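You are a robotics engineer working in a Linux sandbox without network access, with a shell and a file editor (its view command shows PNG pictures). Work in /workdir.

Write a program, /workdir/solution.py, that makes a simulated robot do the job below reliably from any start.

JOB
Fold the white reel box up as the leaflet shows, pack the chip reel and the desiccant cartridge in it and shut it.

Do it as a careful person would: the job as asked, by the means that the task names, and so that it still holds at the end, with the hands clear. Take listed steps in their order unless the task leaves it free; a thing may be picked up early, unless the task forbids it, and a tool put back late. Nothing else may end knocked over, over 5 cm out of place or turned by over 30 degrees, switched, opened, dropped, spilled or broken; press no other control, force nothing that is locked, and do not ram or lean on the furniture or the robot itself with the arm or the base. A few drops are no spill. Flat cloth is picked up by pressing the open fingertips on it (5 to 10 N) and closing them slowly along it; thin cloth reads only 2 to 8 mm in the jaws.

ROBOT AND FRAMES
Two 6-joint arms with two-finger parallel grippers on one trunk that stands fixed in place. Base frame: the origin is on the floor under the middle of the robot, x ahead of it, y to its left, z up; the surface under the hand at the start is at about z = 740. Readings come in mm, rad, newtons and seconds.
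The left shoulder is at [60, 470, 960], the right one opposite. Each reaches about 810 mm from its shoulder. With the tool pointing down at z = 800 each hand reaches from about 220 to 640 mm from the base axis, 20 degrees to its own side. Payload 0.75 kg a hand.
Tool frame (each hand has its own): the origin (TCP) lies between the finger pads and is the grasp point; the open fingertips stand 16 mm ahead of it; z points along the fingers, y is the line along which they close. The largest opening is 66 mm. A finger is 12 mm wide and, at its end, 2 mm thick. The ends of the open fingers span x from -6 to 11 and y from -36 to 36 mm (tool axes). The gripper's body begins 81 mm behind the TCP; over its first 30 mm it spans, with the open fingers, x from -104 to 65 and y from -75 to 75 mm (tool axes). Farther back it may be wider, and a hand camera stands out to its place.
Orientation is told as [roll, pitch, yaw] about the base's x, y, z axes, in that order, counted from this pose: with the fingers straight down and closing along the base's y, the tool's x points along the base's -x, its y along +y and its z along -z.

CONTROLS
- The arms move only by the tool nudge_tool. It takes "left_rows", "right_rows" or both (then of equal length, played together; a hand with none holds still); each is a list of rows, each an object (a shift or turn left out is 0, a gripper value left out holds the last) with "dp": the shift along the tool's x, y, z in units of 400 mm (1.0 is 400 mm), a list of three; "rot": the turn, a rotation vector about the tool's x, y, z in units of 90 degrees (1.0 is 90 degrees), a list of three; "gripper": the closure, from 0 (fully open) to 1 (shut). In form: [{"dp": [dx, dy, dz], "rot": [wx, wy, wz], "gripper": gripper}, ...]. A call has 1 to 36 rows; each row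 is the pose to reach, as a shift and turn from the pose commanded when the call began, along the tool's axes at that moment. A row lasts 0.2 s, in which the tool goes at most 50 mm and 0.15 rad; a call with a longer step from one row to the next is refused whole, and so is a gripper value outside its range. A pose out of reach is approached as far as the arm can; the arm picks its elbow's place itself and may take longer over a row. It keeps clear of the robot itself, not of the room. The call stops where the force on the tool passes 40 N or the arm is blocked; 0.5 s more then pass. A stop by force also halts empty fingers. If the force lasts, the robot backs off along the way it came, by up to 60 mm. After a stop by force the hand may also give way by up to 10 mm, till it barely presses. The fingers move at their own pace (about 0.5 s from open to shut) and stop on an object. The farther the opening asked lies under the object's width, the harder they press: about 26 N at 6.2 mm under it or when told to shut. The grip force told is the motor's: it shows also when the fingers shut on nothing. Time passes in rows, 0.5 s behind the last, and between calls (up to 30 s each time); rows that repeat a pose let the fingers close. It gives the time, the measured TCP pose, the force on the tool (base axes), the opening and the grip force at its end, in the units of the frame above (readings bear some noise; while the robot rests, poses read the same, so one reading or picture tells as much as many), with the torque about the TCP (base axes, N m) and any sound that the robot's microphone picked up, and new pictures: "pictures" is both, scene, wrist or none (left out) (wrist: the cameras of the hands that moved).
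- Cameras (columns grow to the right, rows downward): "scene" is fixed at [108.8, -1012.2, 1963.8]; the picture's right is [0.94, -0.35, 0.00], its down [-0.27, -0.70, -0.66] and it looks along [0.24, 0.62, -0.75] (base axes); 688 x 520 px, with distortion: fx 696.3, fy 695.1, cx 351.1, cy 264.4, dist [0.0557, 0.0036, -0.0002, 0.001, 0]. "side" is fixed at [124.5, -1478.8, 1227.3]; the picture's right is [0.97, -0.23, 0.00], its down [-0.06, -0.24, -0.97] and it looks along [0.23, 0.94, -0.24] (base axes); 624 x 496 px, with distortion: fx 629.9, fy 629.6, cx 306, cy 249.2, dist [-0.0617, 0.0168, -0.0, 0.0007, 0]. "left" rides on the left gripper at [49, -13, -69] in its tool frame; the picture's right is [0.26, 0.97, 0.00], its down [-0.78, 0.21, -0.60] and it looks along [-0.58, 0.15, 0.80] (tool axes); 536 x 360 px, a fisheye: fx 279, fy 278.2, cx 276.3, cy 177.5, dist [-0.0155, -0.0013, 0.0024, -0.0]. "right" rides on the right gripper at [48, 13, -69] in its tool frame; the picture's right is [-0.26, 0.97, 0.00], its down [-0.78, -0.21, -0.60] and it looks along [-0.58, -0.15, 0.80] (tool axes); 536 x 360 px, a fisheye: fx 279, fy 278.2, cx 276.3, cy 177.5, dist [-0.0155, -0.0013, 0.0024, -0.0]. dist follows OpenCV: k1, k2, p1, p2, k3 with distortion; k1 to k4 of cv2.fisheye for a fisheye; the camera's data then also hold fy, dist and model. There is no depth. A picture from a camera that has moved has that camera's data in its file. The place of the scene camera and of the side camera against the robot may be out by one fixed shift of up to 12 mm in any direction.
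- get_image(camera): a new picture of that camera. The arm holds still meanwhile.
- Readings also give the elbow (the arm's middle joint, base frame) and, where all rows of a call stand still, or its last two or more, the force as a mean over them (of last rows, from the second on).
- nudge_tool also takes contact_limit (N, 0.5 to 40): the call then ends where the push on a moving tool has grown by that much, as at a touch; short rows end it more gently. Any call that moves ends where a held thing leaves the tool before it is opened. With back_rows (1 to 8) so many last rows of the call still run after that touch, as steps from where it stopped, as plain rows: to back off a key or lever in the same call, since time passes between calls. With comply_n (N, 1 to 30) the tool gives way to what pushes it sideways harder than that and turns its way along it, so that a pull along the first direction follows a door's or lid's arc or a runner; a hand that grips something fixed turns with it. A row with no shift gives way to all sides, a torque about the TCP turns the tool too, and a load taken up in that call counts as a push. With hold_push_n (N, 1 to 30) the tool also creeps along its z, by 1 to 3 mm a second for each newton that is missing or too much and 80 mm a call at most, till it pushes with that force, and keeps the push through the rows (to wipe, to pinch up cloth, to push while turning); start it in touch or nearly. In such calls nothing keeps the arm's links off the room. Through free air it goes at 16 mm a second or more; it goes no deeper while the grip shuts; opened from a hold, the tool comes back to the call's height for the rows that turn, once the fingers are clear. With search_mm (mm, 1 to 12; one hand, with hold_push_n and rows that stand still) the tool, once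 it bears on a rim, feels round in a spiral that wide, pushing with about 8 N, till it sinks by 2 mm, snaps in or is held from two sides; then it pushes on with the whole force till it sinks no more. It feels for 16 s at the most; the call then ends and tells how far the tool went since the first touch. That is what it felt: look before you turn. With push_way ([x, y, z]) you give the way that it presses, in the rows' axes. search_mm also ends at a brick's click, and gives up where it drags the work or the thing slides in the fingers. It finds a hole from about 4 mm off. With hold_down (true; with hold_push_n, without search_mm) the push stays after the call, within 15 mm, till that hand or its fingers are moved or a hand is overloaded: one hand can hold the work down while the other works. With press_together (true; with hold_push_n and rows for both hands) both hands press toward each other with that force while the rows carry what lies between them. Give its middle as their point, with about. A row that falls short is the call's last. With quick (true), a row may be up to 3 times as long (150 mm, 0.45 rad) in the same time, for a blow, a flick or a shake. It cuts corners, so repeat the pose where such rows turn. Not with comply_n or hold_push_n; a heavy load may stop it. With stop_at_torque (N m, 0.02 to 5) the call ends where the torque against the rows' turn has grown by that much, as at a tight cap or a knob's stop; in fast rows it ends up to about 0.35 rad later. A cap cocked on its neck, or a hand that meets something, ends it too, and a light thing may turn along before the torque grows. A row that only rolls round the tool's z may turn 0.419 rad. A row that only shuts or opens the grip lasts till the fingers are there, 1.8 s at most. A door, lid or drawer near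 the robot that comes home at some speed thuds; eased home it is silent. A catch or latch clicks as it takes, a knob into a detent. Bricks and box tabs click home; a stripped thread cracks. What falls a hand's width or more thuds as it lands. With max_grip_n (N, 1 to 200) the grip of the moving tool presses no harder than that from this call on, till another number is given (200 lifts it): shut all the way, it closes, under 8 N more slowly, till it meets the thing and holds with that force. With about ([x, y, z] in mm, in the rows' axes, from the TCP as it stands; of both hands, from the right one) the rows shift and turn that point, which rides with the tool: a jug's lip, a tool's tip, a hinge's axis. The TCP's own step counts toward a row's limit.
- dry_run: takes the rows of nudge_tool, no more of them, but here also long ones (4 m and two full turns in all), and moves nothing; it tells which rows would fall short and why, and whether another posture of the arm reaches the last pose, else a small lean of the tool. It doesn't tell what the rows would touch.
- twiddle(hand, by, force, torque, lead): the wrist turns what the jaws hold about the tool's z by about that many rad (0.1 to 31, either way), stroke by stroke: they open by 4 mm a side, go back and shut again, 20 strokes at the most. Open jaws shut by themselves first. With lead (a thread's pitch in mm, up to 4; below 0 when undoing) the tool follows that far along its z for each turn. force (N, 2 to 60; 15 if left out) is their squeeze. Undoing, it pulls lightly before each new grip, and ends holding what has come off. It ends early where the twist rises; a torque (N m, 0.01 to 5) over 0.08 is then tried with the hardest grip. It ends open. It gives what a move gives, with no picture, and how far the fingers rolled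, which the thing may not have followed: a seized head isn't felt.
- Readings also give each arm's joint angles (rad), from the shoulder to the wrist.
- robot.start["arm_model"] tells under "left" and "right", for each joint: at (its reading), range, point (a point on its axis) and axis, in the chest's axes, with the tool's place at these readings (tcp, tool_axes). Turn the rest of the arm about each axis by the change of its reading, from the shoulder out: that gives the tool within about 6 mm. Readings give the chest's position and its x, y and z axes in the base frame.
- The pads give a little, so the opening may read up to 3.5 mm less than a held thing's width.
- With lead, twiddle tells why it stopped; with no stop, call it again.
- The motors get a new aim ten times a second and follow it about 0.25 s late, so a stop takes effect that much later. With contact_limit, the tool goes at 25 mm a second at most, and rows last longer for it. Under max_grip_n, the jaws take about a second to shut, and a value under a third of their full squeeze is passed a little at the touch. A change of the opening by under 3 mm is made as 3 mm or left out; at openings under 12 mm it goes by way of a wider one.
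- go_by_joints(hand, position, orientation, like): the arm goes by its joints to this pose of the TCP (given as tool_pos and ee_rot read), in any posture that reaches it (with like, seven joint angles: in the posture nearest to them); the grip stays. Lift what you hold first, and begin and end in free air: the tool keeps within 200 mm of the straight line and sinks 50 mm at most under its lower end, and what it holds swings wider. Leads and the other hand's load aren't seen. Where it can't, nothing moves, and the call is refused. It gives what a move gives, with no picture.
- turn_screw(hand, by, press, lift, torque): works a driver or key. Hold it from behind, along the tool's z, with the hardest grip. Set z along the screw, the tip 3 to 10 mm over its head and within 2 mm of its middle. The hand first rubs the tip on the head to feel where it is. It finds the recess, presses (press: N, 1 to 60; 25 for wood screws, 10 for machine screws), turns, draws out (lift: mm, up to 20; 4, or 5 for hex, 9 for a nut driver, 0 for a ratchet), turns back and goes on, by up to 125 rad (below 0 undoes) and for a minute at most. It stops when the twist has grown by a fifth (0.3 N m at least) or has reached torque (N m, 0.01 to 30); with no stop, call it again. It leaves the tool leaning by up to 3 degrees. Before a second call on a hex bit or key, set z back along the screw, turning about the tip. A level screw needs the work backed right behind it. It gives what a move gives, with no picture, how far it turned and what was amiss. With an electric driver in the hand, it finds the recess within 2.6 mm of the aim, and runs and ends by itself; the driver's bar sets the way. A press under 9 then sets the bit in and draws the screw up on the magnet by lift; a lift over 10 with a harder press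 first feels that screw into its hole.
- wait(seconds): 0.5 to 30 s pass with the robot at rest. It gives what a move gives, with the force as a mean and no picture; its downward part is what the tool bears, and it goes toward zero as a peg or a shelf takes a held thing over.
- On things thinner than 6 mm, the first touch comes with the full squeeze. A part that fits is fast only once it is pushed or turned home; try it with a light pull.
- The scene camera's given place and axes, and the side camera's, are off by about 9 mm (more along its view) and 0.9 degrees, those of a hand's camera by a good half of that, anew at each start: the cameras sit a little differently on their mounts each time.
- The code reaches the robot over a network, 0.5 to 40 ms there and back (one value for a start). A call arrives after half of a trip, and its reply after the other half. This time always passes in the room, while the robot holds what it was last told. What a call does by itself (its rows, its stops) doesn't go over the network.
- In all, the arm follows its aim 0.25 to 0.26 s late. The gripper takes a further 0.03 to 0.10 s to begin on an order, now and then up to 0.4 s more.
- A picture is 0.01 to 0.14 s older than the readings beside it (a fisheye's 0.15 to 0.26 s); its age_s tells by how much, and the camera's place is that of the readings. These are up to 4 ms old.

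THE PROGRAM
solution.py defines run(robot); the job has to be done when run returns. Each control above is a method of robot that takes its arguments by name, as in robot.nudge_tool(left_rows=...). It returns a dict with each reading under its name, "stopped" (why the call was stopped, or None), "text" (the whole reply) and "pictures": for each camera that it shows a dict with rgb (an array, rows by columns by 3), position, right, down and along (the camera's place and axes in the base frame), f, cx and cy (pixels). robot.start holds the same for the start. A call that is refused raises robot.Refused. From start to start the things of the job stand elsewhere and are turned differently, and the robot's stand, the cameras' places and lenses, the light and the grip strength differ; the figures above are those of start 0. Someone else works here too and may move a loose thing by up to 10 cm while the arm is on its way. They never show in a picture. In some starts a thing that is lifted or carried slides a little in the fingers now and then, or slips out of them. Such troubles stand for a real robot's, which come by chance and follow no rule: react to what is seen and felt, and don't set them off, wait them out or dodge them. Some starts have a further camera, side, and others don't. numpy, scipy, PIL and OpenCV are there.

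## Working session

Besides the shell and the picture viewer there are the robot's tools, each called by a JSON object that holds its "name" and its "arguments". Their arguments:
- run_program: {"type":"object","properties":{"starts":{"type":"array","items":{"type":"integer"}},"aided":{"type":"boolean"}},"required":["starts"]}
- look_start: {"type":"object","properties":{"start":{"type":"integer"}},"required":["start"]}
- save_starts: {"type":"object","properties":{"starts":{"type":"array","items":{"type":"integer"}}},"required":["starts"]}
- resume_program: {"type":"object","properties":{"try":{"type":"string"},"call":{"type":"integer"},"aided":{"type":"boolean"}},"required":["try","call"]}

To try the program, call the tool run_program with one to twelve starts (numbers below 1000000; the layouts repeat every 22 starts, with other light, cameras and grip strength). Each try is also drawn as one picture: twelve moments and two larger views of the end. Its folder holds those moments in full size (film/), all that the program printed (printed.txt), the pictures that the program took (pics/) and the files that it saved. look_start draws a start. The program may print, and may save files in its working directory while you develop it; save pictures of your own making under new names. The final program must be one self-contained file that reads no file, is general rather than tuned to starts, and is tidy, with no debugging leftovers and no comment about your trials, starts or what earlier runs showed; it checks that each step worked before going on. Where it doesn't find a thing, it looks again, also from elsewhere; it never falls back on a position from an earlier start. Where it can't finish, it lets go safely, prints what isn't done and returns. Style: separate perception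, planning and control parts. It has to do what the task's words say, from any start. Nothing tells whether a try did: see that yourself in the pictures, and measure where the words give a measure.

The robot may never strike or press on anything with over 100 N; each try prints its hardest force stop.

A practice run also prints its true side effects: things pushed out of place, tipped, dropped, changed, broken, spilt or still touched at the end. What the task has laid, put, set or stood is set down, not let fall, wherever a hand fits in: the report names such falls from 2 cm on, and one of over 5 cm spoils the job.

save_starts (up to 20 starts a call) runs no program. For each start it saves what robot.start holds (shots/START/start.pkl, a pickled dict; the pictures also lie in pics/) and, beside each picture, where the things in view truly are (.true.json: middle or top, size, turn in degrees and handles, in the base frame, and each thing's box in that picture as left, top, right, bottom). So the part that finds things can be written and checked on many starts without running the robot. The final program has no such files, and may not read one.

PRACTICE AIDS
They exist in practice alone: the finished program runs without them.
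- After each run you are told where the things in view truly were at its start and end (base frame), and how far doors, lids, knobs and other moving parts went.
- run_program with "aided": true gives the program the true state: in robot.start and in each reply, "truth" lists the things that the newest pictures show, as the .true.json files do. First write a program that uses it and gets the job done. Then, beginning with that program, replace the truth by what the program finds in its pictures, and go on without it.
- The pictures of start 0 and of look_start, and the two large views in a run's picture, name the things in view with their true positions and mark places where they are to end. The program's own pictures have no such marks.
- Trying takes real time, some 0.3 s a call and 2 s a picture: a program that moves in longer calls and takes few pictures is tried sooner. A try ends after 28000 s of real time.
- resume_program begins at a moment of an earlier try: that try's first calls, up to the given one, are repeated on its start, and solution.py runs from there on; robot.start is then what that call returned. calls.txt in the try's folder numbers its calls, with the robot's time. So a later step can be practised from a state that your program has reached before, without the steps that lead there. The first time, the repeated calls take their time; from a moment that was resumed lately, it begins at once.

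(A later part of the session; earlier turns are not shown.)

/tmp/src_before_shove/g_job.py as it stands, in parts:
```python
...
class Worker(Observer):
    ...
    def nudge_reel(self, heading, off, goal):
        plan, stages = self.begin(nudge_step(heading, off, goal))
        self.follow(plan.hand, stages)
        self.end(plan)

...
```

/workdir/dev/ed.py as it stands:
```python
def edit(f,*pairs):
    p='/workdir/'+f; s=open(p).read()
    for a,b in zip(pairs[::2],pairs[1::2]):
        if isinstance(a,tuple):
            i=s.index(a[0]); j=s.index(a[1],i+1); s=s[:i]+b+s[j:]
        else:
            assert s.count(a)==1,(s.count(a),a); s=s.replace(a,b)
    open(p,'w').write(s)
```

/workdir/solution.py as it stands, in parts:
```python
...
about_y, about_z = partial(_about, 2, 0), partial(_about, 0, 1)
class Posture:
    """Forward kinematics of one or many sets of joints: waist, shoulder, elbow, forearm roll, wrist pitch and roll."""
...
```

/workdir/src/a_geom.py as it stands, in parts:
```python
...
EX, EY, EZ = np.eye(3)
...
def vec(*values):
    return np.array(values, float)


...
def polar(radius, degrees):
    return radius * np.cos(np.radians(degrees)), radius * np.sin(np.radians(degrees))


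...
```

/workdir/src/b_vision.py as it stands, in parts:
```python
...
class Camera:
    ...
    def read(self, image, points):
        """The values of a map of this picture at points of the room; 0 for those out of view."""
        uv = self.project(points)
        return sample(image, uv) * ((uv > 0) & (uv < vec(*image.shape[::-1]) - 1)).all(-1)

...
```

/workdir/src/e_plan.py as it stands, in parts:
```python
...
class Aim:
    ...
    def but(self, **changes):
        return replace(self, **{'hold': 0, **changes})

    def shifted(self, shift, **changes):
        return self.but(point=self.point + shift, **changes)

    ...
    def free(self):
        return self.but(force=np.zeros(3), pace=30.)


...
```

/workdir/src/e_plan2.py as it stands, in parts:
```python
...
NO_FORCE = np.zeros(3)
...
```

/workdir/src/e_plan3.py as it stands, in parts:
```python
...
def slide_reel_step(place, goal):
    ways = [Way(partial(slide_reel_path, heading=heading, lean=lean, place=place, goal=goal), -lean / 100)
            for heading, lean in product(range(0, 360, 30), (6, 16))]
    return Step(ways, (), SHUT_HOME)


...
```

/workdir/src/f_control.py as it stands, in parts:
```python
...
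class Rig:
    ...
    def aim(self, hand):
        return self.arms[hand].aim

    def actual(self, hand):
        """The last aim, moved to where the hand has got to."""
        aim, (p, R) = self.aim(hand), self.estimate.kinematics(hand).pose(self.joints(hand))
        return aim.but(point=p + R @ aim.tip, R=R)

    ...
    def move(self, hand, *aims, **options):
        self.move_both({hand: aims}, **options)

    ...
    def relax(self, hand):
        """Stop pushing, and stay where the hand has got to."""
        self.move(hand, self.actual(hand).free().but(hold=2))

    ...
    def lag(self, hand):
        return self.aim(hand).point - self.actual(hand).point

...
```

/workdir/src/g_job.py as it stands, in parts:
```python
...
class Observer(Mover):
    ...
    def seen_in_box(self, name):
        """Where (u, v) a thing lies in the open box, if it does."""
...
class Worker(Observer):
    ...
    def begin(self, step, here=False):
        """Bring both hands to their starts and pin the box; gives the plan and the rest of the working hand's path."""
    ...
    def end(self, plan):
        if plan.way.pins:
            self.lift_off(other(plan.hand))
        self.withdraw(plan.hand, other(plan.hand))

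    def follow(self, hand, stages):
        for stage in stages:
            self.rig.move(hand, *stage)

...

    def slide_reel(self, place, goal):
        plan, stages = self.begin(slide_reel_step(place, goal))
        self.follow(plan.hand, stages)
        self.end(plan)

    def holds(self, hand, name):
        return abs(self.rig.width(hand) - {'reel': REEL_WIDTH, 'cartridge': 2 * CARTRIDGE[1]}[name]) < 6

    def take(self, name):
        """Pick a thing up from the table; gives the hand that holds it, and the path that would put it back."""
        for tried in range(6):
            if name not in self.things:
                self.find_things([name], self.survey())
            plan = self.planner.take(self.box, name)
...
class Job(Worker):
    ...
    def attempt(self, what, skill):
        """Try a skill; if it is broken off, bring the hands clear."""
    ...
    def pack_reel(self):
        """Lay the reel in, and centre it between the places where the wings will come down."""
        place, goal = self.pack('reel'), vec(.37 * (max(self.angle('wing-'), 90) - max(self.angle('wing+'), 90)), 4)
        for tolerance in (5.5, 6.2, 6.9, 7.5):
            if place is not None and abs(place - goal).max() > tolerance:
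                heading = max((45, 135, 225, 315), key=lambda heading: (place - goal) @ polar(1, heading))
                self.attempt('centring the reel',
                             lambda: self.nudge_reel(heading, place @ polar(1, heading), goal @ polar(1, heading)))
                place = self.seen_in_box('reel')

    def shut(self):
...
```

```bash
cd /workdir && cp solution_130.py solution.py && cat src/f_control.py && cat dev/t5.py && cat dev/mk
```

```text
# ======================================================================================================
# Control: soft joints with friction, driven through nudge_tool
# ======================================================================================================

def sag_and_slack(q):
    """How far gravity and friction keep each joint from its command."""
    upper, fore = np.sin(q[1] + ELBOW_OFFSET), np.sin(q[1] + q[2])
    return (vec(0, .0035 + .017 * upper + .006 * fore, .001 + .007 * fore, 0, .001, 0),
            vec(.0022, .0075 + .0105 * max(upper, 0), .0068, .001, .0038, .0005))


class Stopped(Failure):
    """The robot ended a move early."""


class Arm:
    """What one arm was last told, and which way the friction in each of its joints stands."""

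    def __init__(self, hand):
        self.hand, self.gap, self.rub, self.bias = hand, OPEN, np.zeros(6), np.zeros(6)
        self.aim = self.q = self.command = None
        self.adrift = False

    def lead(self, q, force=np.zeros(3), tip=np.zeros(3)):
        """The joint command that brings the arm to q and lets it push there."""
        posture, (sag, slack) = Posture(self.hand, q), sag_and_slack(q)
        self.rub, self.q = np.clip(self.rub + (q - self.q) / .002, -1, 1), q
        push = posture.jacobian(posture.p + posture.R @ tip) @ force / STIFFNESS
        return np.clip(q - sag + slack * self.rub + push + self.bias, LOWEST - .08, HIGHEST)


class Rig:
    """Moves the hands to poses in the frame of the estimate, and takes pictures."""

    def __init__(self, robot, estimate):
        self.robot, self.estimate, self.reading = robot, estimate, robot.start
        self.arms, self.mounts, self.clicks = {hand: Arm(hand) for hand in HANDS}, {}, 0
        for hand in HANDS:
            self._resume(hand)

    def read_pose(self, hand):
        turned = Rotation.from_euler('xyz', self.reading[hand + '_ee_rot']).as_matrix()
        return vec(*self.reading[hand + '_tool_pos']), turned @ HAND_DOWN

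    def joints(self, hand):
        return inverse(hand, *self.read_pose(hand))[0]

    def width(self, hand):
        return self.reading[hand + '_gripper_width']

    def aim(self, hand):
        return self.arms[hand].aim

    def actual(self, hand):
        """The last aim, moved to where the hand has got to."""
        aim, (p, R) = self.aim(hand), self.estimate.kinematics(hand).pose(self.joints(hand))
        return aim.but(point=p + R @ aim.tip, R=R)

    def _resume(self, hand):
        """Take the present pose as the commanded one, as the robot does after a stop."""
        arm = self.arms[hand]
        arm.q = arm.command = self.joints(hand)
        arm.bias, arm.adrift = np.zeros(6), True
        tip = arm.aim.tip if arm.aim else fingertip()
        arm.aim = Aim(*self.estimate.kinematics(hand).pose(arm.q), np.zeros(3), arm.gap).by(tip)

    def synchronise(self, hand, rise=0.):
        """Command a pose outright, so that later rows count from a known one."""
        arm, (p, R) = self.arms[hand], self.read_pose(hand)
        arm.q = self.joints(hand)
        arm.command = arm.lead(inverse(hand, p + rise * EZ, R)[0])
        self._command(hand)
        arm.aim = Aim(*self.estimate.kinematics(hand).pose(arm.q), np.zeros(3), arm.gap).by(arm.aim.tip)

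    def _command(self, hand):
        goal = Posture(hand, self.arms[hand].command)
        angles = Rotation.from_matrix(goal.R @ HAND_DOWN).as_euler('xyz')
        self.reading = self.robot.go_by_joints(hand=hand, position=goal.p.tolist(), orientation=angles.tolist(),
                                               like=list(self.reading[hand + '_joint angles']))
        self.arms[hand].adrift = False

    def move(self, hand, *aims, **options):
        self.move_both({hand: aims}, **options)

    def move_both(self, paths, **options):
        commands = {}
        for hand, aims in paths.items():
            arm, kinematics, rows = self.arms[hand], self.estimate.kinematics(hand), rows_between(self.aim(hand), aims)
            joints, margins = kinematics.joints(*stacked(rows)[:2])
            if margins.min() < -.06 or abs(np.diff([arm.q, *joints], axis=0)).max() > 1.2:
                raise Unreachable(f'the {hand} hand cannot reach')
            commands[hand] = list(zip(joints, rows))
        for hand, aims in paths.items():
            arm = self.arms[hand]
            commands[hand] = [(arm.lead(q, row.force, row.tip), row.gap) for q, row in commands[hand]]
            arm.aim, arm.adrift = aims[-1].but(), arm.adrift or 'hold_push_n' in options
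        self._play(commands, options)

    def push(self, hand, force, way):
        """Push from where the hand has got to, with the joints ready to move along a way."""
        arm, aim = self.arms[hand], self.actual(hand)
        arm.q, arm.aim = self.estimate.kinematics(hand).joints(aim.tcp - 3 * way, aim.R)[0], aim
        self.move(hand, aim.but(force=force))

    def relax(self, hand):
        """Stop pushing, and stay where the hand has got to."""
        self.move(hand, self.actual(hand).free().but(hold=2))

    def insist(self, hand, gain=1.):
        """Add what each joint lags behind to the commands that follow, until the hand lets up."""
        arm = self.arms[hand]
        arm.bias = arm.bias + gain * np.clip(arm.q - self.joints(hand), -.035, .035)

    def let_up(self, hand):
        self.arms[hand].bias = np.zeros(6)

    def wait(self, seconds):
        self.reading = self.robot.wait(seconds=seconds)

    def lag(self, hand):
        return self.aim(hand).point - self.actual(hand).point

    def travel(self, hand, postures, goal):
        """Follow joint angles through free air to an aim."""
        arm = self.arms[hand]
        self.let_up(hand)
        commands = [(arm.lead(q), goal.gap) for q in postures + postures[-1:] * goal.hold]
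        arm.aim = goal.free()
        if commands:
            self._play({hand: commands}, {})
        if arm.adrift or np.linalg.norm(self.lag(hand)) > 8:
            with suppress(self.robot.Refused):
                self._command(hand)

    def _play(self, commands, options):
        steps = {hand: [] for hand in commands}
        last = {hand: self.arms[hand].command for hand in commands}
        for i in range(max(len(rows) for rows in commands.values())):
            wanted = {hand: rows[min(i, len(rows) - 1)] for hand, rows in commands.items()}
            ends = [(Posture(hand, last[hand]), Posture(hand, q)) for hand, (q, _) in wanted.items()]
            parts = 1 + int(max(max(np.linalg.norm(a.p - b.p) / 46, np.linalg.norm(rotvec(a.R.T @ b.R)) / .14)
                                for a, b in ends))
            for hand, (q, gap) in wanted.items():
                steps[hand] += [(between, gap) for between in np.linspace(last[hand], q, parts + 1)[1:]]
                last[hand] = q
        for first in range(0, len(steps[hand]), 36):
            rows = {hand + '_rows': self._rows(self.arms[hand], part[first:first + 36]) for hand, part in steps.items()}
            self.reading = self.robot.nudge_tool(**rows, **options)
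            self.clicks += self.reading['text'].count('click')
            stop, short = self.reading['stopped'], 'out of reach' in self.reading['text']
            if stop and 'held thing' in stop:
                row = re.search(r'row (\d+)', stop)
                return self._play_on(steps, first + (int(row[1]) if row else 36), options)
            if stop or short:
                for hand in HANDS:
                    self._resume(hand)
                raise Stopped(stop or 'a pose was out of reach')

    def _play_on(self, steps, done, options):
        """The robot also stops where card merely slides out from between the fingers: play the remaining rows."""
        rest = {hand: rows[min(done, len(rows)) - 1:] for hand, rows in steps.items()}
        for hand in sorted(HANDS, key=steps.__contains__):
            if hand in steps:
                self.arms[hand].command, self.arms[hand].gap = steps[hand][max(len(steps[hand]) - len(rest[hand]) - 1, 0)]
            try:
                self._command(hand)
            except self.robot.Refused:
                self.arms[hand].command, self.arms[hand].adrift = self.joints(hand), True
        self._play(rest, options)

    @staticmethod
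    def _rows(arm, steps):
        origin, rows = Posture(arm.hand, arm.command), []
        for q, gap in steps:
            posture = Posture(arm.hand, q)
            rows.append({'dp': ((posture.p - origin.p) @ origin.R / 400).tolist(),
                         'rot': (rotvec(origin.R.T @ posture.R) / (np.pi / 2)).tolist()})
            if abs(gap - arm.gap) >= 3 or gap != arm.gap and gap in (0, OPEN):
                rows[-1]['gripper'], arm.gap = float(np.clip(1 - gap / OPEN, 0, 1)), gap
            arm.command = q
        return rows

    def balls(self, hand):
        return arm_balls(self.estimate.kinematics(hand), self.joints(hand), self.aim(hand).gap)

    def shot(self, source):
        """A new picture, once the arms have come to rest."""
        self.wait(.5)
        camera = Camera(self.robot.get_image(camera=source)['pictures'][source])
        if source not in HANDS:
            shot = Shot(source, camera)
            for hand in HANDS:
                shot.tones.hide(self.estimate.camera(shot)[0], *self.balls(hand))
            return shot
        p, R = self.read_pose(source)
        mount, share = self.mounts.get(source, (None, 0))
        if share < .93 and self.width(source) > OPEN - 1:
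            fitted = fit_mount(camera.moved(R.T, -R.T @ p), self.width(source))
            mount, share = self.mounts[source] = fitted if fitted[1] >= share else (mount, share)
        camera.p, camera.R = mount.p, mount.R
        return Shot(source, camera, self.joints(source))


def trial(r,job):
    DEV['job']=job
    place=job.seen_in_box('reel')
    for goal in ((0,4),(10,-5),(0,4),(-3,28),(0,4),(0,4)):
        job.slide_reel(place,vec(*goal)); log('goal',goal); place=job.seen_in_box('reel'); log(angles(job,['back','lid']))
#!/bin/bash
# usage: mk TRIAL [RUN MARK] : builds solution.py from src + shim + trial
cd /workdir; : > /tmp/state.py
if [ -n "$2" ]; then python3 -c "
import pickle,base64
m=pickle.load(open('runs/$2/marks.pkl','rb'))['$3']; print('STATE=%r'%base64.b64encode(pickle.dumps(m)).decode(),file=open('/tmp/state.py','w')); print('call',m['n'])"; fi
cat src/[a-y]_*.py dev/shim.py /tmp/state.py $(for f in $1; do echo dev/$f.py; done) > solution.py; python3 -m py_compile solution.py
python3 dev/dup.py
```

```bash
cd /workdir && sed -n 1,75p src/e_plan2.py && sed -n 300,400p src/e_plan2.py
```

```text
# ======================================================================================================
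# Planning: the paths of the folds. A path is a list of stages, each a list of aims; it starts in free air.
# ======================================================================================================

NO_FORCE = np.zeros(3)


@dataclass
class Crease:
    """A place on the crease of a panel whose parent lies on the table."""
    hinge: np.ndarray
    out: np.ndarray
    length: float

    @classmethod
    def of(cls, box, name, along):
        _, point, out, outline = PANELS[name]
        point = vec(*point) + along * vec(*out)[::-1] ** 2
        return cls(box.at(*point, CARD / 2), box.way(*out), ((outline - point) @ out).max())

    def at(self, radius, degrees, behind=0.):
        """A point in the plane of the panel when it is folded so far, or some way behind that plane."""
        return self.hinge + self.radial(degrees) * radius - self.normal(degrees) * behind

    def radial(self, degrees):
        c, s = polar(1, degrees)
        return self.out * c + EZ * s

    def normal(self, degrees):
        return self.radial(degrees + 90)

    def angle(self, point, behind=0.):
        """How far the panel is folded when a point lies some way behind it."""
        x, z = (point - self.hinge) @ self.out, (point - self.hinge)[2]
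        return np.degrees(np.arctan2(z, x) % (2 * np.pi) + np.arcsin(min(behind / np.hypot(x, z), 1)))

    def hand(self, finger, lean, swing):
        """A pad facing the panel's edge, leaning under it and swung along it; also the finger's lower corner."""
        R = turn(np.cross(EZ, self.out), lean) @ turn(self.out, swing) @ hand_axes(-EZ, finger * self.out)
        corner = -1 if R[2, 0] > 0 else 1
        toe = np.degrees(np.arcsin(corner * R[:, 0] @ self.out)) + 5
        return turn(EZ, toe * np.sign(np.cross(self.out, corner * R[:, 0])[2])) @ R, fingertip(finger, corner=corner)


def crease_moment(degrees, rest=0.):
    """About what it takes to hold a long crease at an angle, in N mm."""
    return np.interp(degrees, (18, 60, 125, 165), (140, 200, 310, 520)) * np.clip((degrees - rest) / (18 + rest / 2), 0, 1)


def roll_path(box, name, along, finger, swing, top=34., push=6.5, lean=12.):
    """Catch the edge of a side with a pad and lift it, so that the blank bends at the crease of the other side."""
    crease, span = Crease.of(box, name, along), 2 * SIDE_U + WALL
    axis = Crease(crease.at(crease.length - span, 0), crease.out, span)
    edge = Aim(crease.at(crease.length, 0) - CARD / 2 * EZ,
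               *crease.hand(finger, lean, swing), force=-push * crease.out, pace=4)
    beside = edge.shifted(5 * crease.out, force=NO_FORCE)

    def lifted(degrees, pace):
        lift = min(1, .4 + degrees / 30) * (.3 + 185 / span)
        force = axis.normal(degrees) * lift - axis.radial(degrees) * (push + min(degrees / 10, 2))
        return edge.but(point=axis.at(axis.length - degrees / 14, degrees, CARD / 2), force=force, pace=pace)

    hover = beside.shifted(30 * EZ, pace=30)
    return [[hover], [beside.shifted(6 * EZ, pace=30), beside.but(force=-3 * EZ)], [edge],
            [lifted(1, 1.5), lifted(3, 3), *(lifted(a, 8) for a in np.linspace(8, top, 5))],
            [*(lifted(a, 14).but(force=-3 * crease.out) for a in np.linspace(top, 2, 5)[1:]),
             beside.shifted(8 * (crease.out + EZ), pace=8), hover]]


def wall_grip(box, name, along, finger, swing):
    crease = Crease.of(box, name, along)
    R = turn(crease.out, swing) @ hand_axes(-EZ, finger * crease.out)
    return Aim(crease.at(crease.length - 15, 90) - 3.2 * crease.out * (name == 'front'), R, vec(TIP_X, 0, 2), 40, pace=20)


    return Aim(point, R, tip, float(gap), force * (min(1, 7 / -force[2]) if tip[1] else 1), 4)


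def pin_path(box, spot, R, force, gap):
    press = press_aim(box.at(*spot, CARD), R, box.way(*force), gap)
    return [[press.free().shifted(35 * EZ)], [press.free().shifted(6 * EZ), press.but(force=-5 * EZ, hold=1)], [press]]


class Shove:
    """A fingertip's push against an edge of the lying blank, which moves its middle by some length toward a heading,
    and turns it. Its track and the sites that the box passes are told in the box's frame at the start."""
    MIDDLE, GYRATION = vec(0, 92, 0), 190.

    def __init__(self, panel, u, v, heading, length):
        place, way, gone = vec(u, v, 0), vec(*polar(1, heading), 0), np.linspace(0, length, 4)
        yaws = gone * np.cross(place - self.MIDDLE, way)[2] / self.GYRATION ** 2
        middles = self.MIDDLE + gone[:, None] * (about_z(yaws / 2) @ way)
        self.sites = middles - about_z(yaws) @ self.MIDDLE + np.outer(yaws, EZ)
        self.track = np.vstack([place - 16 * way, placed((place - 3 * way)[None], self.sites[1:])[:, 0]]) + TABLE * EZ
        self.place = (*place, panel)

    def path(self, box, R):
        track = placed(self.track, box.site)
        aims = [press_aim(point, R, 3 * way - 4 * EZ, 0).but(pace=6)
                for point, way in zip(track, unit(np.gradient(track, axis=0)))]
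        return [[aims[0].free().shifted(35 * EZ)],
                [aims[0].free().shifted(6 * EZ), aims[0].but(force=-4 * EZ, pace=4, hold=1)], aims[1:]]


def take_reel_path(site, slant, finger):
    """Grip the standing reel by its rim, some degrees from the top, and lift it out of its holder."""
    normal = about_z(site[2]) @ EY
    outward = turn(normal, slant) @ EZ
    grip = Aim(vec(*site[:2], REEL_HEIGHT) + (REEL_RADIUS - BITE) * outward, hand_axes(-outward, finger * normal), pace=15)
    return [[grip.shifted(75 * outward, pace=30)], [grip, grip.but(gap=0, hold=4)],
            [grip.shifted(12 * EZ, gap=0, pace=6), grip.shifted(75 * EZ, gap=0)]]


def lay_reel_path(box, heading, finger):
    """From over a corner, stand the reel's far edge on the floor, and let its near edge down on the lower finger."""
    ahead = box.way(*polar(1, heading))

    def hand(lean):
        along = np.sin(np.radians(lean)) * ahead - np.cos(np.radians(lean)) * EZ
        return hand_axes(along, -finger * (EZ + ahead))

    def lowered(foot, slope, lean, gap, depth=BITE, pace=10):
        run, rise = polar(2 * REEL_RADIUS, slope)
        return Aim(box.at(0, 2, CARD + rise) + (foot - run) * ahead, hand(lean),
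                   fingertip(finger, gap) - depth * EZ, gap, pace=pace)

    standing = lowered(76, 40, 50, REEL_WIDTH).but(gap=0)
    arc = [lowered(*step) for step in ((77, 37, 50, 26), (79, 33, 48, 34), (81, 29, 45, 44),
                                       (83, 25, 41, 55), (86, 21, 36, OPEN), (89, 14, 30, OPEN))]
    last = lowered(89, 6, 24, OPEN, 0, 3).shifted(-5 * ahead, hold=1)
    return [[standing.shifted(95 * EZ - 12 * ahead, pace=30)],
            [standing.shifted(25 * EZ - 4 * ahead, pace=15), standing.but(pace=5, hold=1)],
            arc, [last], [last.shifted(30 * EZ, pace=10), last.shifted(90 * EZ, pace=30)]]


def slide_reel_path(box, heading, lean, place, goal):
    """Rest both fingertips on the front half of the lying reel, and slide it from one place (u, v) to another."""
    start, end = (press_aim(box.at(u, v - 35, CARD + REEL_WIDTH), box.R @ attitude(heading, lean), -6 * EZ, OPEN)
                  for u, v in (place, goal))
    return [[start.free().shifted(70 * EZ)], [start.free().shifted(6 * EZ, pace=15), start.but(hold=1)], [end.but(hold=2)],
            [end.but(force=NO_FORCE), end.free().shifted(8 * EZ, pace=4), end.free().shifted(70 * EZ)]]


def cartridge_grip(centre, R, finger, lean):
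    """The jaws across the width of the desiccant cartridge."""
    return Aim(centre - 2 * EZ, turn(R[:, 1], lean) @ hand_axes(-EZ, finger * R[:, 1]), fingertip() - 2 * EZ, pace=15)


def take_cartridge_path(site, finger, lean):
    grip = cartridge_grip(vec(*site[:2], TABLE + CARTRIDGE[2]), about_z(site[2]), finger, lean)
    return [[grip.shifted(70 * EZ, pace=30)], [grip.but(pace=7), grip.but(gap=0, hold=4)],
            [grip.shifted(10 * EZ, gap=0, pace=6), grip.shifted(70 * EZ, gap=0)]]


def put_cartridge_path(place, R, finger, lean):
    grip = cartridge_grip(place + CARTRIDGE[2] * EZ, R, finger, lean).but(gap=0)
    return [[grip.shifted(90 * EZ, pace=30)], [grip.shifted(12 * EZ), grip.but(force=-2 * EZ, pace=4, hold=1)],
            [grip.but(gap=OPEN, hold=3), grip.shifted(90 * EZ, gap=OPEN, pace=20, hold=1)]]


def lay_cartridge_path(box, heading, finger, lean):
    return put_cartridge_path(box.at(0, 0, CARD + REEL_WIDTH), box.R @ turn(EZ, heading), finger, lean)
```

```bash
cd /workdir && cat > /tmp/e1.py <<'EOF'
exec(open('/workdir/dev/ed.py').read())
edit('src/g_job.py',
'''    def slide_reel(self, place, goal):
        plan, stages = self.begin(slide_reel_step(place, goal))
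        self.follow(plan.hand, stages)
        self.end(plan)
''',
'''    def slide_reel(self, place, goal):
        """Friction holds the fingers back, so each stroke is aimed further by what is still missing."""
        plan, (down, (end,), up) = self.begin(slide_reel_step(place, goal))
        self.rig.move(plan.hand, *down)
        target = end.point - self.rig.lag(plan.hand)
        for _ in range(6):
            missing = (target - self.rig.actual(plan.hand).point) * vec(1, 1, 0)
            if np.linalg.norm(missing) > 2:
                self.rig.move(plan.hand, self.rig.aim(plan.hand).shifted(.8 * missing, hold=1))
        self.rig.relax(plan.hand)
        self.rig.move(plan.hand, *(aim.shifted((self.rig.aim(plan.hand).point - end.point) * vec(1, 1, 0)) for aim in up))
        self.end(plan)
''',
'''        for tolerance in (5.5, 6.2, 6.9, 7.5):
            if place is not None and abs(place - goal).max() > tolerance:
                heading = max((45, 135, 225, 315), key=lambda heading: (place - goal) @ polar(1, heading))
                self.attempt('centring the reel',
                             lambda: self.nudge_reel(heading, place @ polar(1, heading), goal @ polar(1, heading)))
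                place = self.seen_in_box('reel')
''',
'''        for slack in (0, .7, 1.4, 2):
            if place is not None and any(abs(place - goal) > vec(5.5, 8) + slack):
                self.attempt('centring the reel', lambda: self.slide_reel(place, goal))
                place = self.seen_in_box('reel')
''')
edit('src/e_plan2.py',
'''    return [[start.free().shifted(70 * EZ)], [start.free().shifted(6 * EZ, pace=15), start.but(hold=1)], [end.but(hold=2)],
            [end.but(force=NO_FORCE), end.free().shifted(8 * EZ, pace=4), end.free().shifted(70 * EZ)]]
''',
'''    return [[start.free().shifted(70 * EZ)], [start.free().shifted(6 * EZ, pace=15), start.but(hold=1)], [end],
            [end.free().shifted(8 * EZ, pace=4), end.free().shifted(70 * EZ)]]
''')
EOF
python3 /tmp/e1.py && dev/mk "free whole t5" 129_start44 575 && cat dev/shim.py dev/free.py dev/whole.py | head -150; sed -n 1,60p src/e_plan.py
```

```text
call 575
import pickle, base64, traceback
np.set_printoptions(suppress=True, precision=1, linewidth=200)
class Count:
    def __init__(s,robot,n=0): s._r=robot; s.n=n; s.start=robot.start; s.Refused=robot.Refused; s.T={}; s.new=set(); s.note(robot.start)
    def note(s,r):
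        s.new=set()
        for t in r.get('truth',[]): n=t['name'].replace('white reel box','').strip(); s.T[n]=t; s.new.add(n)
        return r
    def __getattr__(s,k):
        f=getattr(s._r,k)
        def call(**a):
            s.n+=1; r=f(**a); open('texts.txt','a').write('#%d %s %s\n%s\n'%(s.n,k,{x:len(v) if isinstance(v,list) else v for x,v in a.items()},r.get('text','')[:1500])); return s.note(r)
        return call
TN={'side+':'right side','side-':'left side','back ear+':'right back ear','back ear-':'left back ear','front ear+':'right front ear','front ear-':'left front ear','front':'front wall','top':'wall top','inner':'inner wall','back':'back wall','lid':'lid','wing+':'right lid wing','wing-':'left lid wing','flap':'lid flap'}
DEV=dict(marks={},shots=[],log=[])
def true_box():
    r=DEV['robot']; b=r.T['']; c=vec(*b['centre']); y=np.radians(b['yaw'])
    if 'lid' in r.new and 'back wall' in r.T:
        d=vec(*r.T['back wall' if abs(r.T['back wall']['now'])>2 else 'lid']['pivot'])-c; y2=np.arctan2(d[1],d[0])-np.pi/2
        if abs(wrap(y2-y))<0.012: y=y+wrap(y2-y)/2
    return Box(c[0],c[1],y,{k:r.T[v]['now'] for k,v in TN.items() if v in r.T})
def say(*names):
    r=DEV['robot']; b=r.T.get('')
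    if b is None: return ''
    return '[%d %d y%d%s '%(*b['centre'][:2],b['yaw'],' TILT%s z%d'%(b['tilt'],b['centre'][2]) if b['tilt'] else '')+' '.join('%s=%s%s'%(n,r.T[TN[n]]['now'] if TN[n] in r.T else '','' if TN[n] in r.new else '?') for n in names)+']'
def mark(name,job):
    r=job.rig.robot; job.rig.robot=None; reading=job.rig.reading; job.rig.reading={k:v for k,v in reading.items() if k not in('pictures','text','truth')}
    for m,_ in job.rig.mounts.values(): m.rgb=None
    DEV['marks'][name]=dict(n=r.n,T=dict(r.T),job=freeze(job),step=DEV.get('step',0)); job.rig.robot=r; job.rig.reading=reading
    pickle.dump(DEV['marks'],open('marks.pkl','wb'))
def freeze(o):
    if type(o).__name__ in globals() and hasattr(o,'__dict__') and type(o) is globals()[type(o).__name__]: return ('@obj',type(o).__name__,id(o),freeze(o.__dict__))
    if isinstance(o,dict): return {k:freeze(v) for k,v in o.items()}
    if isinstance(o,(list,tuple)): return type(o)(freeze(v) for v in o)
    return o.copy() if isinstance(o,np.ndarray) else o
def thaw(o,memo):
    if isinstance(o,tuple) and len(o)==4 and isinstance(o[0],str) and o[0]=='@obj':
        if o[2] not in memo: memo[o[2]]=object.__new__(globals()[o[1]]); memo[o[2]].__dict__.update(thaw(o[3],memo))
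        return memo[o[2]]
    if isinstance(o,dict): return {k:thaw(v,memo) for k,v in o.items()}
    if isinstance(o,(list,tuple)): return type(o)(thaw(v,memo) for v in o)
    return o
_play0=Rig._play
def _play(s,commands,options):
    _play0(s,commands,options)
    for h in commands:
        a=s.arms[h]; DEV['log'].append(dict(h=h,cmd=a.command.copy(),q=a.q.copy(),rub=a.rub.copy(),meas=s.joints(h),force=a.aim.force,z=a.aim.point[2],F=s.reading[h+'_ft_force'],M=s.reading[h+'_moment'],n=s.robot.n))
Rig._play=_play
_shot0=Rig.shot
def _shot(s,source):
    sh=_shot0(s,source); r=s.robot; cam=dict(sh.camera.__dict__); cam['rgb']=cv2.imencode('.png',cam['rgb'])[1]
    tb=true_box() if '' in r.T else None
    DEV['shots'].append(dict(n=r.n,source=source,cam=cam,q=sh.q,x=s.estimate.x.copy(),P=s.estimate.P.copy(),T={k:v for k,v in r.T.items()},new=set(r.new),true=tb and (tb.origin,tb.yaw,tb.angles))); return sh
Rig.shot=_shot
def run(robot):
    st=pickle.loads(base64.b64decode(STATE)) if 'STATE' in globals() else None
    r=DEV['robot']=Count(robot,st['n'] if st else 0); job=None
    if st:
        r.T={**st['T'],**r.T}; job=thaw(st['job'],{}); job.rig.robot=r; job.rig.reading=robot.start; job.estimate.__dict__.setdefault('outcomes',()); job.planner.__dict__.setdefault('setbacks',0); DEV['step']=st['step']
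    try: trial(r,job)
    except Exception: print(' < '.join('%s:%d'%(f.name,f.lineno) for f in traceback.extract_tb(__import__('sys').exc_info()[2])[:0:-1] if f.name[0]!='_'),traceback.format_exc().splitlines()[-1][:200])
    pickle.dump((DEV['shots'],DEV['log']),open('rec.pkl','wb'))
SYNC=False
import time
OUT=[]; WATCH=[]; SYNC=globals().get('SYNC',True)
def log(*a):
    print(*a,*OUT,file=open('log.txt','a')); OUT.clear()
def aided(): return '' in DEV['robot'].T and not DEV.get('fake')
def place_err(job):
    if not aided(): return ''
    t=true_box(); e=job.box; return 'E(%.0f,%.0f,%.1f)'%(*(e.origin-t.origin)[:2],np.degrees(wrap(e.yaw-t.yaw)))
def angles(job,names):
    r=DEV['robot']; return ' '.join('%s=%.0f~%.0f/%s%s'%(n,job.angle(n),job.estimate.angle_spread(n),r.T[TN[n]]['now'] if TN[n] in r.T else '','' if TN[n] in r.new else '?') for n in names)
def wrapped(cls,name):
    def deco(f):
        old=getattr(cls,name); setattr(cls,name,lambda s,*a,**k:f(old,s,*a,**k))
    return deco
@wrapped(Count,'note')
def _(old,s,r):
    t=r.get('text','') if hasattr(r,'get') else ''
    for m in re.findall(r'click|thud|crack|out of reach|held thing',t): OUT.append('<%s>'%m)
    if hasattr(r,'get') and r.get('stopped') and 'held' not in r['stopped']: OUT.append('<STOP %s>'%r['stopped'][:50])
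    return old(s,r)
@wrapped(Estimate,'update')
def _(old,s,shot,*a,**k):
    f=old(s,shot,*a,**k)
    if s is DEV['job'].estimate and shot is not None: OUT.append('%s%d:%s'%(shot.source[0],len(DEV['shots'])-1,'%.2f'%f.share() if f else 'X'))
    return f
@wrapped(Worker,'begin')
def _(old,s,step,*a,**k):
    p,st=old(s,step,*a,**k); OUT.append('{%.2f %s %s %s}'%(p.ease,p.hand[0],''.join('%s%s'%(k[0],v) for k,v in p.way.path.keywords.items() if k in('along','finger','swing','lean','heading')),place_err(s))); return p,st
def skill(name):
    @wrapped(Worker,name)
    def _(old,s,*a,**k):
        r=DEV['robot']; top=not DEV.get('depth'); DEV['depth']=DEV.get('depth',0)+1
        if OUT: log('  ')
        if top and name!='lay': mark(str(r.n),s)
        head='#%d t%.0f %s %s'%(r.n,s.rig.reading['clock'],name,' '.join(str(x) if not isinstance(x,float) else '%.0f'%x for x in a if isinstance(x,(str,int,float))))
        if name in('carry','shove'): head+=' to %.0f %.0f %.0f'%(*a[-1][:2],np.degrees(a[-1][2]))
        try: return old(s,*a,**k)
        except Exception as e: OUT.append('!!%s'%e); raise
        finally: DEV['depth']-=1; log(head)
for n in 'carry shove roll tilt fold turn_ear curl tuck seat_tabs raise_lid lay_in transfer slide_reel close_lid'.split(): skill(n)
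@wrapped(Observer,'inspect')
def _(old,s,*names,**k):
    try: return old(s,*names,**k)
    finally:
        line='   => '+angles(s,names)+' '+place_err(s)+say()
        if aided():
            t=true_box(); r=DEV['robot']
            for n in HINGES:
                d=abs(t.angles[n]-s.angle(n))
                if TN[n] in r.new and d>(4 if n in names else 6):
                    line+=' OFF %s %.0f/%.0f'%(n,s.angle(n),t.angles[n])
                    if SYNC: s.estimate.expect_angle(n,t.angles[n],2)
            if SYNC and (np.linalg.norm(t.origin-s.box.origin)>15 or abs(wrap(t.yaw-s.box.yaw))>.06): line+=' OFF place'; s.estimate.expect_place(*t.origin[:2],s.box.yaw+wrap(t.yaw-s.box.yaw),4,.02)
        log(line)
@wrapped(Observer,'get_bearings')
def _(old,s):
    v=old(s); T=DEV['robot'].T; log('bearings',place_err(s),say(),'edge',s.planner.edge*vec(1,100))
    for n,k in(('reel','chip reel'),('cartridge','desiccant cartridge'),('leaflet','box leaflet')):
        log('  ',n,s.things[n]*vec(1,1,57.3),*((T[k]['centre'],T[k]['yaw']) if k in T else ()))
    return v
_fs=fit_site
def fit_site(v,sh,site,sp):
    r=_fs(v,sh,site,sp)
    if len(v)<3: OUT.append('fit(%.0f,%.0f,%.0f q%.2f)'%(*(r[0]-site)*vec(1,1,57),r[1].max()))
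    return r
@wrapped(Observer,'seen_in_box')
def _(old,s,name):
    r=old(s,name); T=DEV['robot'].T; k='chip reel' if name=='reel' else 'desiccant cartridge'
    log('   => in box',r,*((true_box().local(vec(*T[k]['centre'])).round(),) if aided() else ())); return r
def steps_of(job):
    return list(job.steps().values())
def trial(robot,job):
    job=DEV['job']=job or Job(robot); t=time.process_time()
    try:
        for DEV['step'],step in list(enumerate(steps_of(job)))[DEV.get('step',0):globals().get('LAST',99)]: step()
    finally: log('END #%d t%.0f cpu%.0f'%(robot.n,job.rig.reading['clock'],time.process_time()-t),angles(job,HINGES)); print('step',DEV['step'])
# ======================================================================================================
# Planning: paths of a hand and the room around it
# ======================================================================================================

@dataclass(frozen=True)
class Aim:
    """Where a point of the hand (tip, in tool axes) is to be, how the hand stands, and how hard it pushes."""
    point: np.ndarray
    R: np.ndarray
    tip: np.ndarray = field(default_factory=fingertip)
    gap: float = OPEN
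    force: np.ndarray = field(default_factory=lambda: np.zeros(3))
    pace: float = 30.
    hold: int = 0

    @property
    def tcp(self):
        return self.point - self.R @ self.tip

    def but(self, **changes):
        return replace(self, **{'hold': 0, **changes})

    def shifted(self, shift, **changes):
        return self.but(point=self.point + shift, **changes)

    def by(self, tip):
        """The same pose, told by another point of the hand."""
        return self.but(point=self.tcp + self.R @ tip, tip=tip)

    def free(self):
        return self.but(force=np.zeros(3), pace=30.)


def rows_between(start, aims, turn_pace=.11):
    """One aim for each row on the way through the given aims."""
    rows = []
    for end in aims:
        spin = rotvec(start.R.T @ end.R)
        count = int(np.ceil(max(1, np.linalg.norm(end.point - start.point) / end.pace, np.linalg.norm(spin) / turn_pace,
                                np.linalg.norm(end.force - start.force) / 4) - 1e-6))
        for share in np.arange(1, count + 1) / count:
            mix = {key: getattr(start, key) * (1 - share) + getattr(end, key) * share for key in ('point', 'tip', 'force')}
            rows.append(Aim(R=start.R @ rot(spin * share), gap=end.gap, **mix))
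        rows += rows[-1:] * end.hold
        start = end
    return rows


def attitude(heading, lean, roll=0.):
    """Fingers leaning from straight down toward a heading; at no roll the jaws close level, the camera underneath."""
    return turn(EZ, heading) @ turn(EY, -lean) @ HAND_DOWN @ turn(EZ, roll)


@dataclass
class Block:
    centre: np.ndarray
    R: np.ndarray
    half: np.ndarray

    def distance(self, points):
```

{"name": "resume_program", "arguments": {"try": "129_start44", "call": 575, "aided": true}}

```text
start 44: the program ran to its end; ended at 1632 s after 95 calls; force stops 0; side effects: none; picture: runs/135_start44/film.png
truly, at the start (base frame, mm): white reel box middle [437.0, -51.0, 741.0], turned 13.0 degrees; chip reel middle [527.0, -387.0, 835.0], turned 13.0 degrees; white reel box inside top [436.0, -50.0, 743.0], turned 13.0 degrees; desiccant cartridge middle [558.0, 379.0, 748.0], turned 62.0 degrees; white reel box back wall middle [406.0, 82.0, 741.0], turned to -0.0 degrees (shut 90.0, open 0.0); white reel box left back ear middle [277.0, 52.0, 741.0], turned to 0.0 degrees (shut 90.0, open 0.0); white reel box lid middle [376.0, 211.0, 741.0], turned to 0.0 degrees (shut 90.0, open 0.0); white reel box left lid wing middle [256.0, 187.0, 741.0], turned to 0.0 degrees (shut 90.0, open 0.0); white reel box left side middle [308.0, -81.0, 741.0], turned to 0.0 degrees (shut 90.0, open 0.0); white reel box left front ear middle [339.0, -215.0, 741.0], turned to 0.0 degrees (shut 90.0, open 0.0); white reel box right back ear middle [535.0, 112.0, 741.0], turned to 0.0 degrees (shut 90.0, open 0.0); white reel box front wall middle [468.0, -185.0, 741.0], turned to -0.0 degrees (shut 90.0, open 0.0); white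 reel box right lid wing middle [494.0, 242.0, 741.0], turned to 0.0 degrees (shut 90.0, open 0.0); white reel box wall top middle [474.0, -213.0, 741.0], turned to -0.0 degrees (shut 90.0, open 0.0); white reel box inner wall middle [481.0, -241.0, 741.0], turned to 0.0 degrees (shut 90.0, open 0.0); white reel box lid flap middle [347.0, 335.0, 741.0], turned to 0.0 degrees (shut 90.0, open 0.0)
truly, at the end (base frame, mm): white reel box middle [386.0, -188.0, 741.0], turned -11.0 degrees; chip reel middle [387.0, -175.0, 752.0], turned -47.0 degrees; white reel box inside top [386.0, -187.0, 743.0], turned -11.0 degrees; desiccant cartridge middle [581.0, 538.0, 748.0], turned 0.0 degrees; white reel box wall top middle [366.0, -295.0, 793.0], turned to 86.9 degrees (shut 90.0, open 0.0); white reel box lid flap middle [440.0, 107.0, 941.0], turned to 60.5 degrees (shut 90.0, open 0.0); white reel box front wall middle [365.0, -298.0, 767.0], turned to 89.5 degrees (shut 90.0, open 0.0); white reel box inner wall middle [367.0, -291.0, 768.0], turned to 92.2 degrees (shut 90.0, open 0.0); reel holder middle [526.0, -388.0, 761.0], turned -77.0 degrees; white reel box right side middle [490.0, -208.0, 767.0], turned to 90.8 degrees (shut 90.0, open 0.0); white reel box left side middle [281.0, -169.0, 767.0], turned to 90.8 degrees (shut 90.0, open 0.0); white reel box left lid wing middle [327.0, 44.0, 863.0], turned to 94.7 degrees (shut 90.0, open 0.0); white reel box lid middle [428.0, 37.0, 846.0], turned to 8.5 degrees (shut 90.0, open 0.0); white reel box right back ear middle [482.0, -95.0, 767.0], turned to 87.7 degrees (shut 90.0, open 0.0); white reel box right lid wing middle [523.0, 7.0, 863.0], turned to 96.6 degrees (shut 90.0, open 0.0); white reel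 box left back ear middle [329.0, -66.0, 767.0], turned to 87.5 degrees (shut 90.0, open 0.0)
truly, parts that move: white reel box back wall turns from 90 (shut) to 0 (open) degrees: -0 at the start, -0 to 36.1 on the way, 35.8 at the end; white reel box left back ear turns from 90 (shut) to 0 (open) degrees: 0 at the start, 0 to 87.5 on the way, 87.5 at the end; white reel box lid turns from 90 (shut) to 0 (open) degrees: 0 at the start, 0 to 8.5 on the way, 8.5 at the end; white reel box left lid wing turns from 90 (shut) to 0 (open) degrees: 0 at the start, 0 to 94.7 on the way, 94.7 at the end; white reel box left side turns from 90 (shut) to 0 (open) degrees: 0 at the start, 0 to 90.8 on the way, 90.8 at the end; white reel box left front ear turns from 90 (shut) to 0 (open) degrees: 0 at the start, 0 to 0 on the way, 0 at the end; white reel box right back ear turns from 90 (shut) to 0 (open) degrees: 0 at the start, 0 to 87.7 on the way, 87.7 at the end; white reel box front wall turns from 90 (shut) to 0 (open) degrees: -0 at the start, -0 to 89.5 on the way, 89.5 at the end
```

```bash
cd /workdir && cut -c1-200 runs/135_start44/log.txt; cat runs/135_start44/printed.txt
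```

```text
   =>  E(0,3,0.2)[386 -188 y-11 ] r0:0.93
   => in box [-14.8   6.7] [-15.   7.  12.] fit(-13,9,1 q0.50)
#579 t1444 slide_reel  r1:0.80 {1.00 r h150l6 E(0,3,0.1)}
goal (0, 4)
   =>  E(0,3,0.1)[386 -188 y-11 ] r2:0.90
   => in box [-4.1  4.9] [-4.  5. 12.] fit(-3,6,-0 q0.44)
back=38~2/36.0? lid=7~2/8.5
#594 t1471 slide_reel  r3:0.93 {1.00 r h270l6 E(0,3,0.1)}
goal (10, -5)
   =>  E(-0,3,0.1)[386 -188 y-11 ] r4:0.88
   => in box [ 4.7 -0.4] [ 4.  1. 12.] fit(5,-1,-0 q0.42)
back=37~2/36.0? lid=7~2/8.5
#611 t1506 slide_reel  r5:0.90 {1.00 r h270l6 E(0,3,0.1)}
goal (0, 4)
   =>  E(-0,3,0.1)[386 -188 y-11 ] r6:0.89
   => in box [2.7 3.5] [ 2.  4. 12.] fit(3,3,-0 q0.44)
back=37~2/36.0? lid=7~2/8.5
#628 t1542 slide_reel  r7:0.82 {1.00 r h120l6 E(0,3,0.1)}
goal (-3, 28)
   =>  E(0,3,-0.0)[386 -188 y-11 ] r8:0.86
   => in box [-0.6 22.5] [-0. 22. 12.] fit(4,22,0 q0.46)
back=38~2/35.8? lid=7~2/8.5
#642 t1567 slide_reel  r9:0.90 {1.00 r h270l6 E(1,3,-0.0)}
goal (0, 4)
   =>  E(0,3,-0.0)[386 -188 y-11 ] r10:0.87
   => in box [-1.1 17.4] [-1. 18. 12.] fit(2,17,-0 q0.44)
back=38~2/35.8? lid=7~2/8.5
#656 t1600 slide_reel  r11:0.89 {1.00 r h270l6 E(1,3,0.0)}
goal (0, 4)
   =>  E(-0,3,0.1)[386 -188 y-11 ] r12:0.89
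   => in box [-0.9 12. ] [-1. 13. 12.] fit(1,12,0 q0.45)
back=37~2/35.8? lid=7~3/8.5
```

```bash
cd /workdir && python3 - <<'EOF'
import pickle, numpy as np
np.set_printoptions(suppress=True, precision=1, linewidth=200)
import importlib.util,sys
spec=importlib.util.spec_from_file_location('sol','solution.py'); s=importlib.util.module_from_spec(spec); sys.modules['sol']=s; spec.loader.exec_module(s)
shots,log=pickle.load(open('runs/135_start44/rec.pkl','rb'))
R=s.about_z(np.radians(-11))
for l in log:
    if l['z']<790:
        P=lambda q:(lambda p:(p.p+p.R@s.vec(0,0,16)-s.vec(386,-188,740))@R)(s.Posture(l['h'],q))
        print(l['n'],'aim',P(l['q']),'meas',P(l['meas']),'cmd',P(l['cmd']),'F',np.array(l['F'])@R)
EOF
```

```text
576 aim [ -4.3  -3.9 153.7] meas [ -4.4  -5.4 154.3] cmd [ -4.3  -2.3 155.7] F [-0.1 -0.3  3.9]
583 aim [-23.3 -22.9  22.4] meas [-24.6 -23.5  23.2] cmd [-25.3 -24.4  19.2] F [-2.5 -3.  16. ]
584 aim [-11.4 -25.1  22.3] meas [-18.7 -20.2  22.9] cmd [ -9.2 -24.6  21.9] F [-9.9 -6.2 14.7]
585 aim [ -4.4 -29.9  22.3] meas [-12.6 -23.5  23.3] cmd [ -2.1 -29.5  21.8] F [-8.2 -2.9 15.4]
586 aim [ -2.1 -32.1  22.2] meas [-11.3 -24.5  23.2] cmd [  0.2 -31.7  21.8] F [-5.4  0.5 12. ]
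587 aim [ -0.9 -33.5  22.2] meas [ -8.8 -26.1  23.3] cmd [  1.  -33.5  22.2] F [-6.4  1.3 13.8]
588 aim [ -8.8 -26.1  23.3] meas [ -9.  -25.6  23.7] cmd [ -4.3 -19.7  32.4] F [-1.7 -2.7  0.1]
591 aim [ -4.1  -3.6 153.7] meas [ -6.4  -2.2 152.2] cmd [ -4.1  -1.9 155.7] F [0. 0. 3.]
598 aim [ -4.8 -38.5  21.9] meas [ -7.1 -38.6  22.8] cmd [ -6.7 -39.5  18.8] F [-1.  -1.  13.4]
599 aim [  6.5 -46.4  21.8] meas [ -1.5 -39.5  22.5] cmd [  9.4 -44.5  21.3] F [-6.8 -2.3 12.5]
600 aim [ 13.5 -53.6  21.7] meas [  7.6 -46.5  22.6] cmd [ 14.8 -53.4  23.3] F [-0.6  4.7  8.4]
601 aim [ 13.1 -55.1  21.7] meas [ 12.3 -53.3  22.8] cmd [ 16.2 -53.1  30.1] F [ 3.6  5.3 -1.8]
602 aim [  8.8 -51.2  21.7] meas [ 12.2 -53.6  22.9] cmd [ 10.5 -48.   30.3] F [ 7.9  5.1 -0.3]
603 aim [  4.7 -47.1  21.8] meas [  4.4 -46.5  23.1] cmd [  6.6 -43.3  29.6] F [ 3.   3.  -1.4]
604 aim [  6.8 -48.7  21.8] meas [  7.  -48.8  22.8] cmd [ 10.5 -45.6  28.6] F [ 1.  -0.3 -0.2]
605 aim [  7.  -48.8  22.8] meas [  8.3 -49.5  24.6] cmd [ 12.3 -44.1  36. ] F [ 4.6  5.4 -5.2]
608 aim [ -3.9  -3.6 153.7] meas [ -4.3  -3.6 153.6] cmd [ -3.8  -1.9 155.6] F [0.3 0.2 3.9]
615 aim [  3.9 -44.1  21.8] meas [  2.4 -44.8  22.8] cmd [  1.9 -45.1  18.7] F [-1.7 -2.7 13.9]
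616 aim [  0.1 -40.7  21.9] meas [  2.4 -44.8  22.8] cmd [ -1.4 -40.9  19.4] F [-2.5 -5.5 16.3]
617 aim [ -3.7 -37.2  21.9] meas [  2.4 -44.7  22.9] cmd [ -4.5 -36.5  20.3] F [-1.9 -8.2 14. ]
618 aim [ -7.4 -33.8  22. ] meas [  1.7 -42.7  22.9] cmd [ -7.4 -31.9  21.3] F [-2.2 -9.9 14.1]
619 aim [-10.7 -32.   22. ] meas [ -5.6 -36.5  23.1] cmd [-11.6 -31.3  23.8] F [5.3 1.2 9.6]
620 aim [ -8.  -35.1  22. ] meas [ -5.7 -36.6  23. ] cmd [ -6.  -33.7  28.6] F [5.9 6.9 2.7]
621 aim [ -5.4 -38.2  21.9] meas [ -5.8 -36.8  23.2] cmd [ -2.5 -35.9  30.4] F [5.3 7.7 0.4]
622 aim [ -5.8 -36.8  23.2] meas [ -5.5 -36.6  24. ] cmd [ -1.8 -30.9  36.4] F [ 5.8  5.5 -4.8]
625 aim [ -4.   -4.  153.7] meas [ -5.5  -2.3 154.8] cmd [ -4.   -2.3 155.6] F [-0.3  1.6  4.3]
632 aim [ -2.4 -22.4  22.1] meas [ -3.4 -24.3  22.9] cmd [ -4.7 -24.1  18.7] F [-1.1 -3.6 17.5]
633 aim [-7.  -3.  22.3] meas [ 0.3 -9.  22.9] cmd [-6.6 -1.6 21.7] F [-3.7 -9.  11.7]
634 aim [-14.5   4.4  22.4] meas [-4.4 -3.3 22.9] cmd [-13.9   5.9  21.8] F [ 0.6 -7.3 10. ]
635 aim [-18.2   7.2  22.4] meas [-8.1  0.4 23.4] cmd [-17.4   8.8  22.8] F [ 2.8 -3.9 10.4]
636 aim [-8.1  0.4 23.4] meas [-7.4  1.6 23.9] cmd [-2.8  5.1 31. ] F [-4.9 -4.7  0.9]
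639 aim [ -4.   -3.1 153.7] meas [ -2.8  -1.1 154.9] cmd [ -3.9  -1.4 155.6] F [0.5 1.1 4.2]
646 aim [ -1.4 -21.1  22.1] meas [ -1.7 -20.6  22.8] cmd [ -3.3 -22.1  18.8] F [ 0.7  0.  16.9]
647 aim [ -0.8 -35.9  21.9] meas [ -2.3 -33.   22.8] cmd [  2.2 -33.7  30.5] F [ 4.7  8.3 -0.5]
648 aim [  0.2 -40.7  21.8] meas [ -2.3 -36.1  23. ] cmd [  3.2 -38.5  30.4] F [5.7 7.4 0.9]
649 aim [  1.2 -43.1  21.8] meas [ -2.  -38.   23.1] cmd [  4.2 -40.9  30.3] F [3.6 6.5 0.4]
650 aim [ -2.  -38.   23.1] meas [ -2.3 -38.   23.2] cmd [  2.6 -30.7  37.1] F [ 0.4  1.5 -5.7]
653 aim [ -3.8  -3.8 153.7] meas [ -4.3  -2.2 152.8] cmd [ -3.7  -2.1 155.6] F [-0.1  1.   3.1]
660 aim [ -1.9 -26.   22. ] meas [ -3.4 -27.   22.8] cmd [ -3.8 -27.   18.8] F [ 0.5  0.2 15.4]
661 aim [ -0.9 -36.7  21.9] meas [ -3.1 -32.8  22.9] cmd [  2.1 -34.5  30.5] F [5.7 7.7 0.5]
662 aim [ -0.2 -42.8  21.8] meas [ -2.7 -38.3  22.7] cmd [  2.8 -40.6  30.3] F [5.4 8.1 0.3]
663 aim [  0.1 -44.5  21.8] meas [ -2.3 -40.3  22.8] cmd [  3.1 -42.3  30.2] F [5.2 8.3 0.1]
664 aim [ -2.3 -40.3  22.8] meas [ -2.4 -40.2  23.1] cmd [  1.4 -34.1  36. ] F [ 1.2  2.2 -5.3]
667 aim [ -3.8  -3.6 153.7] meas [ -3.4  -4.6 152.7] cmd [ -3.7  -1.9 155.6] F [-0.3  1.1  3.5]
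```

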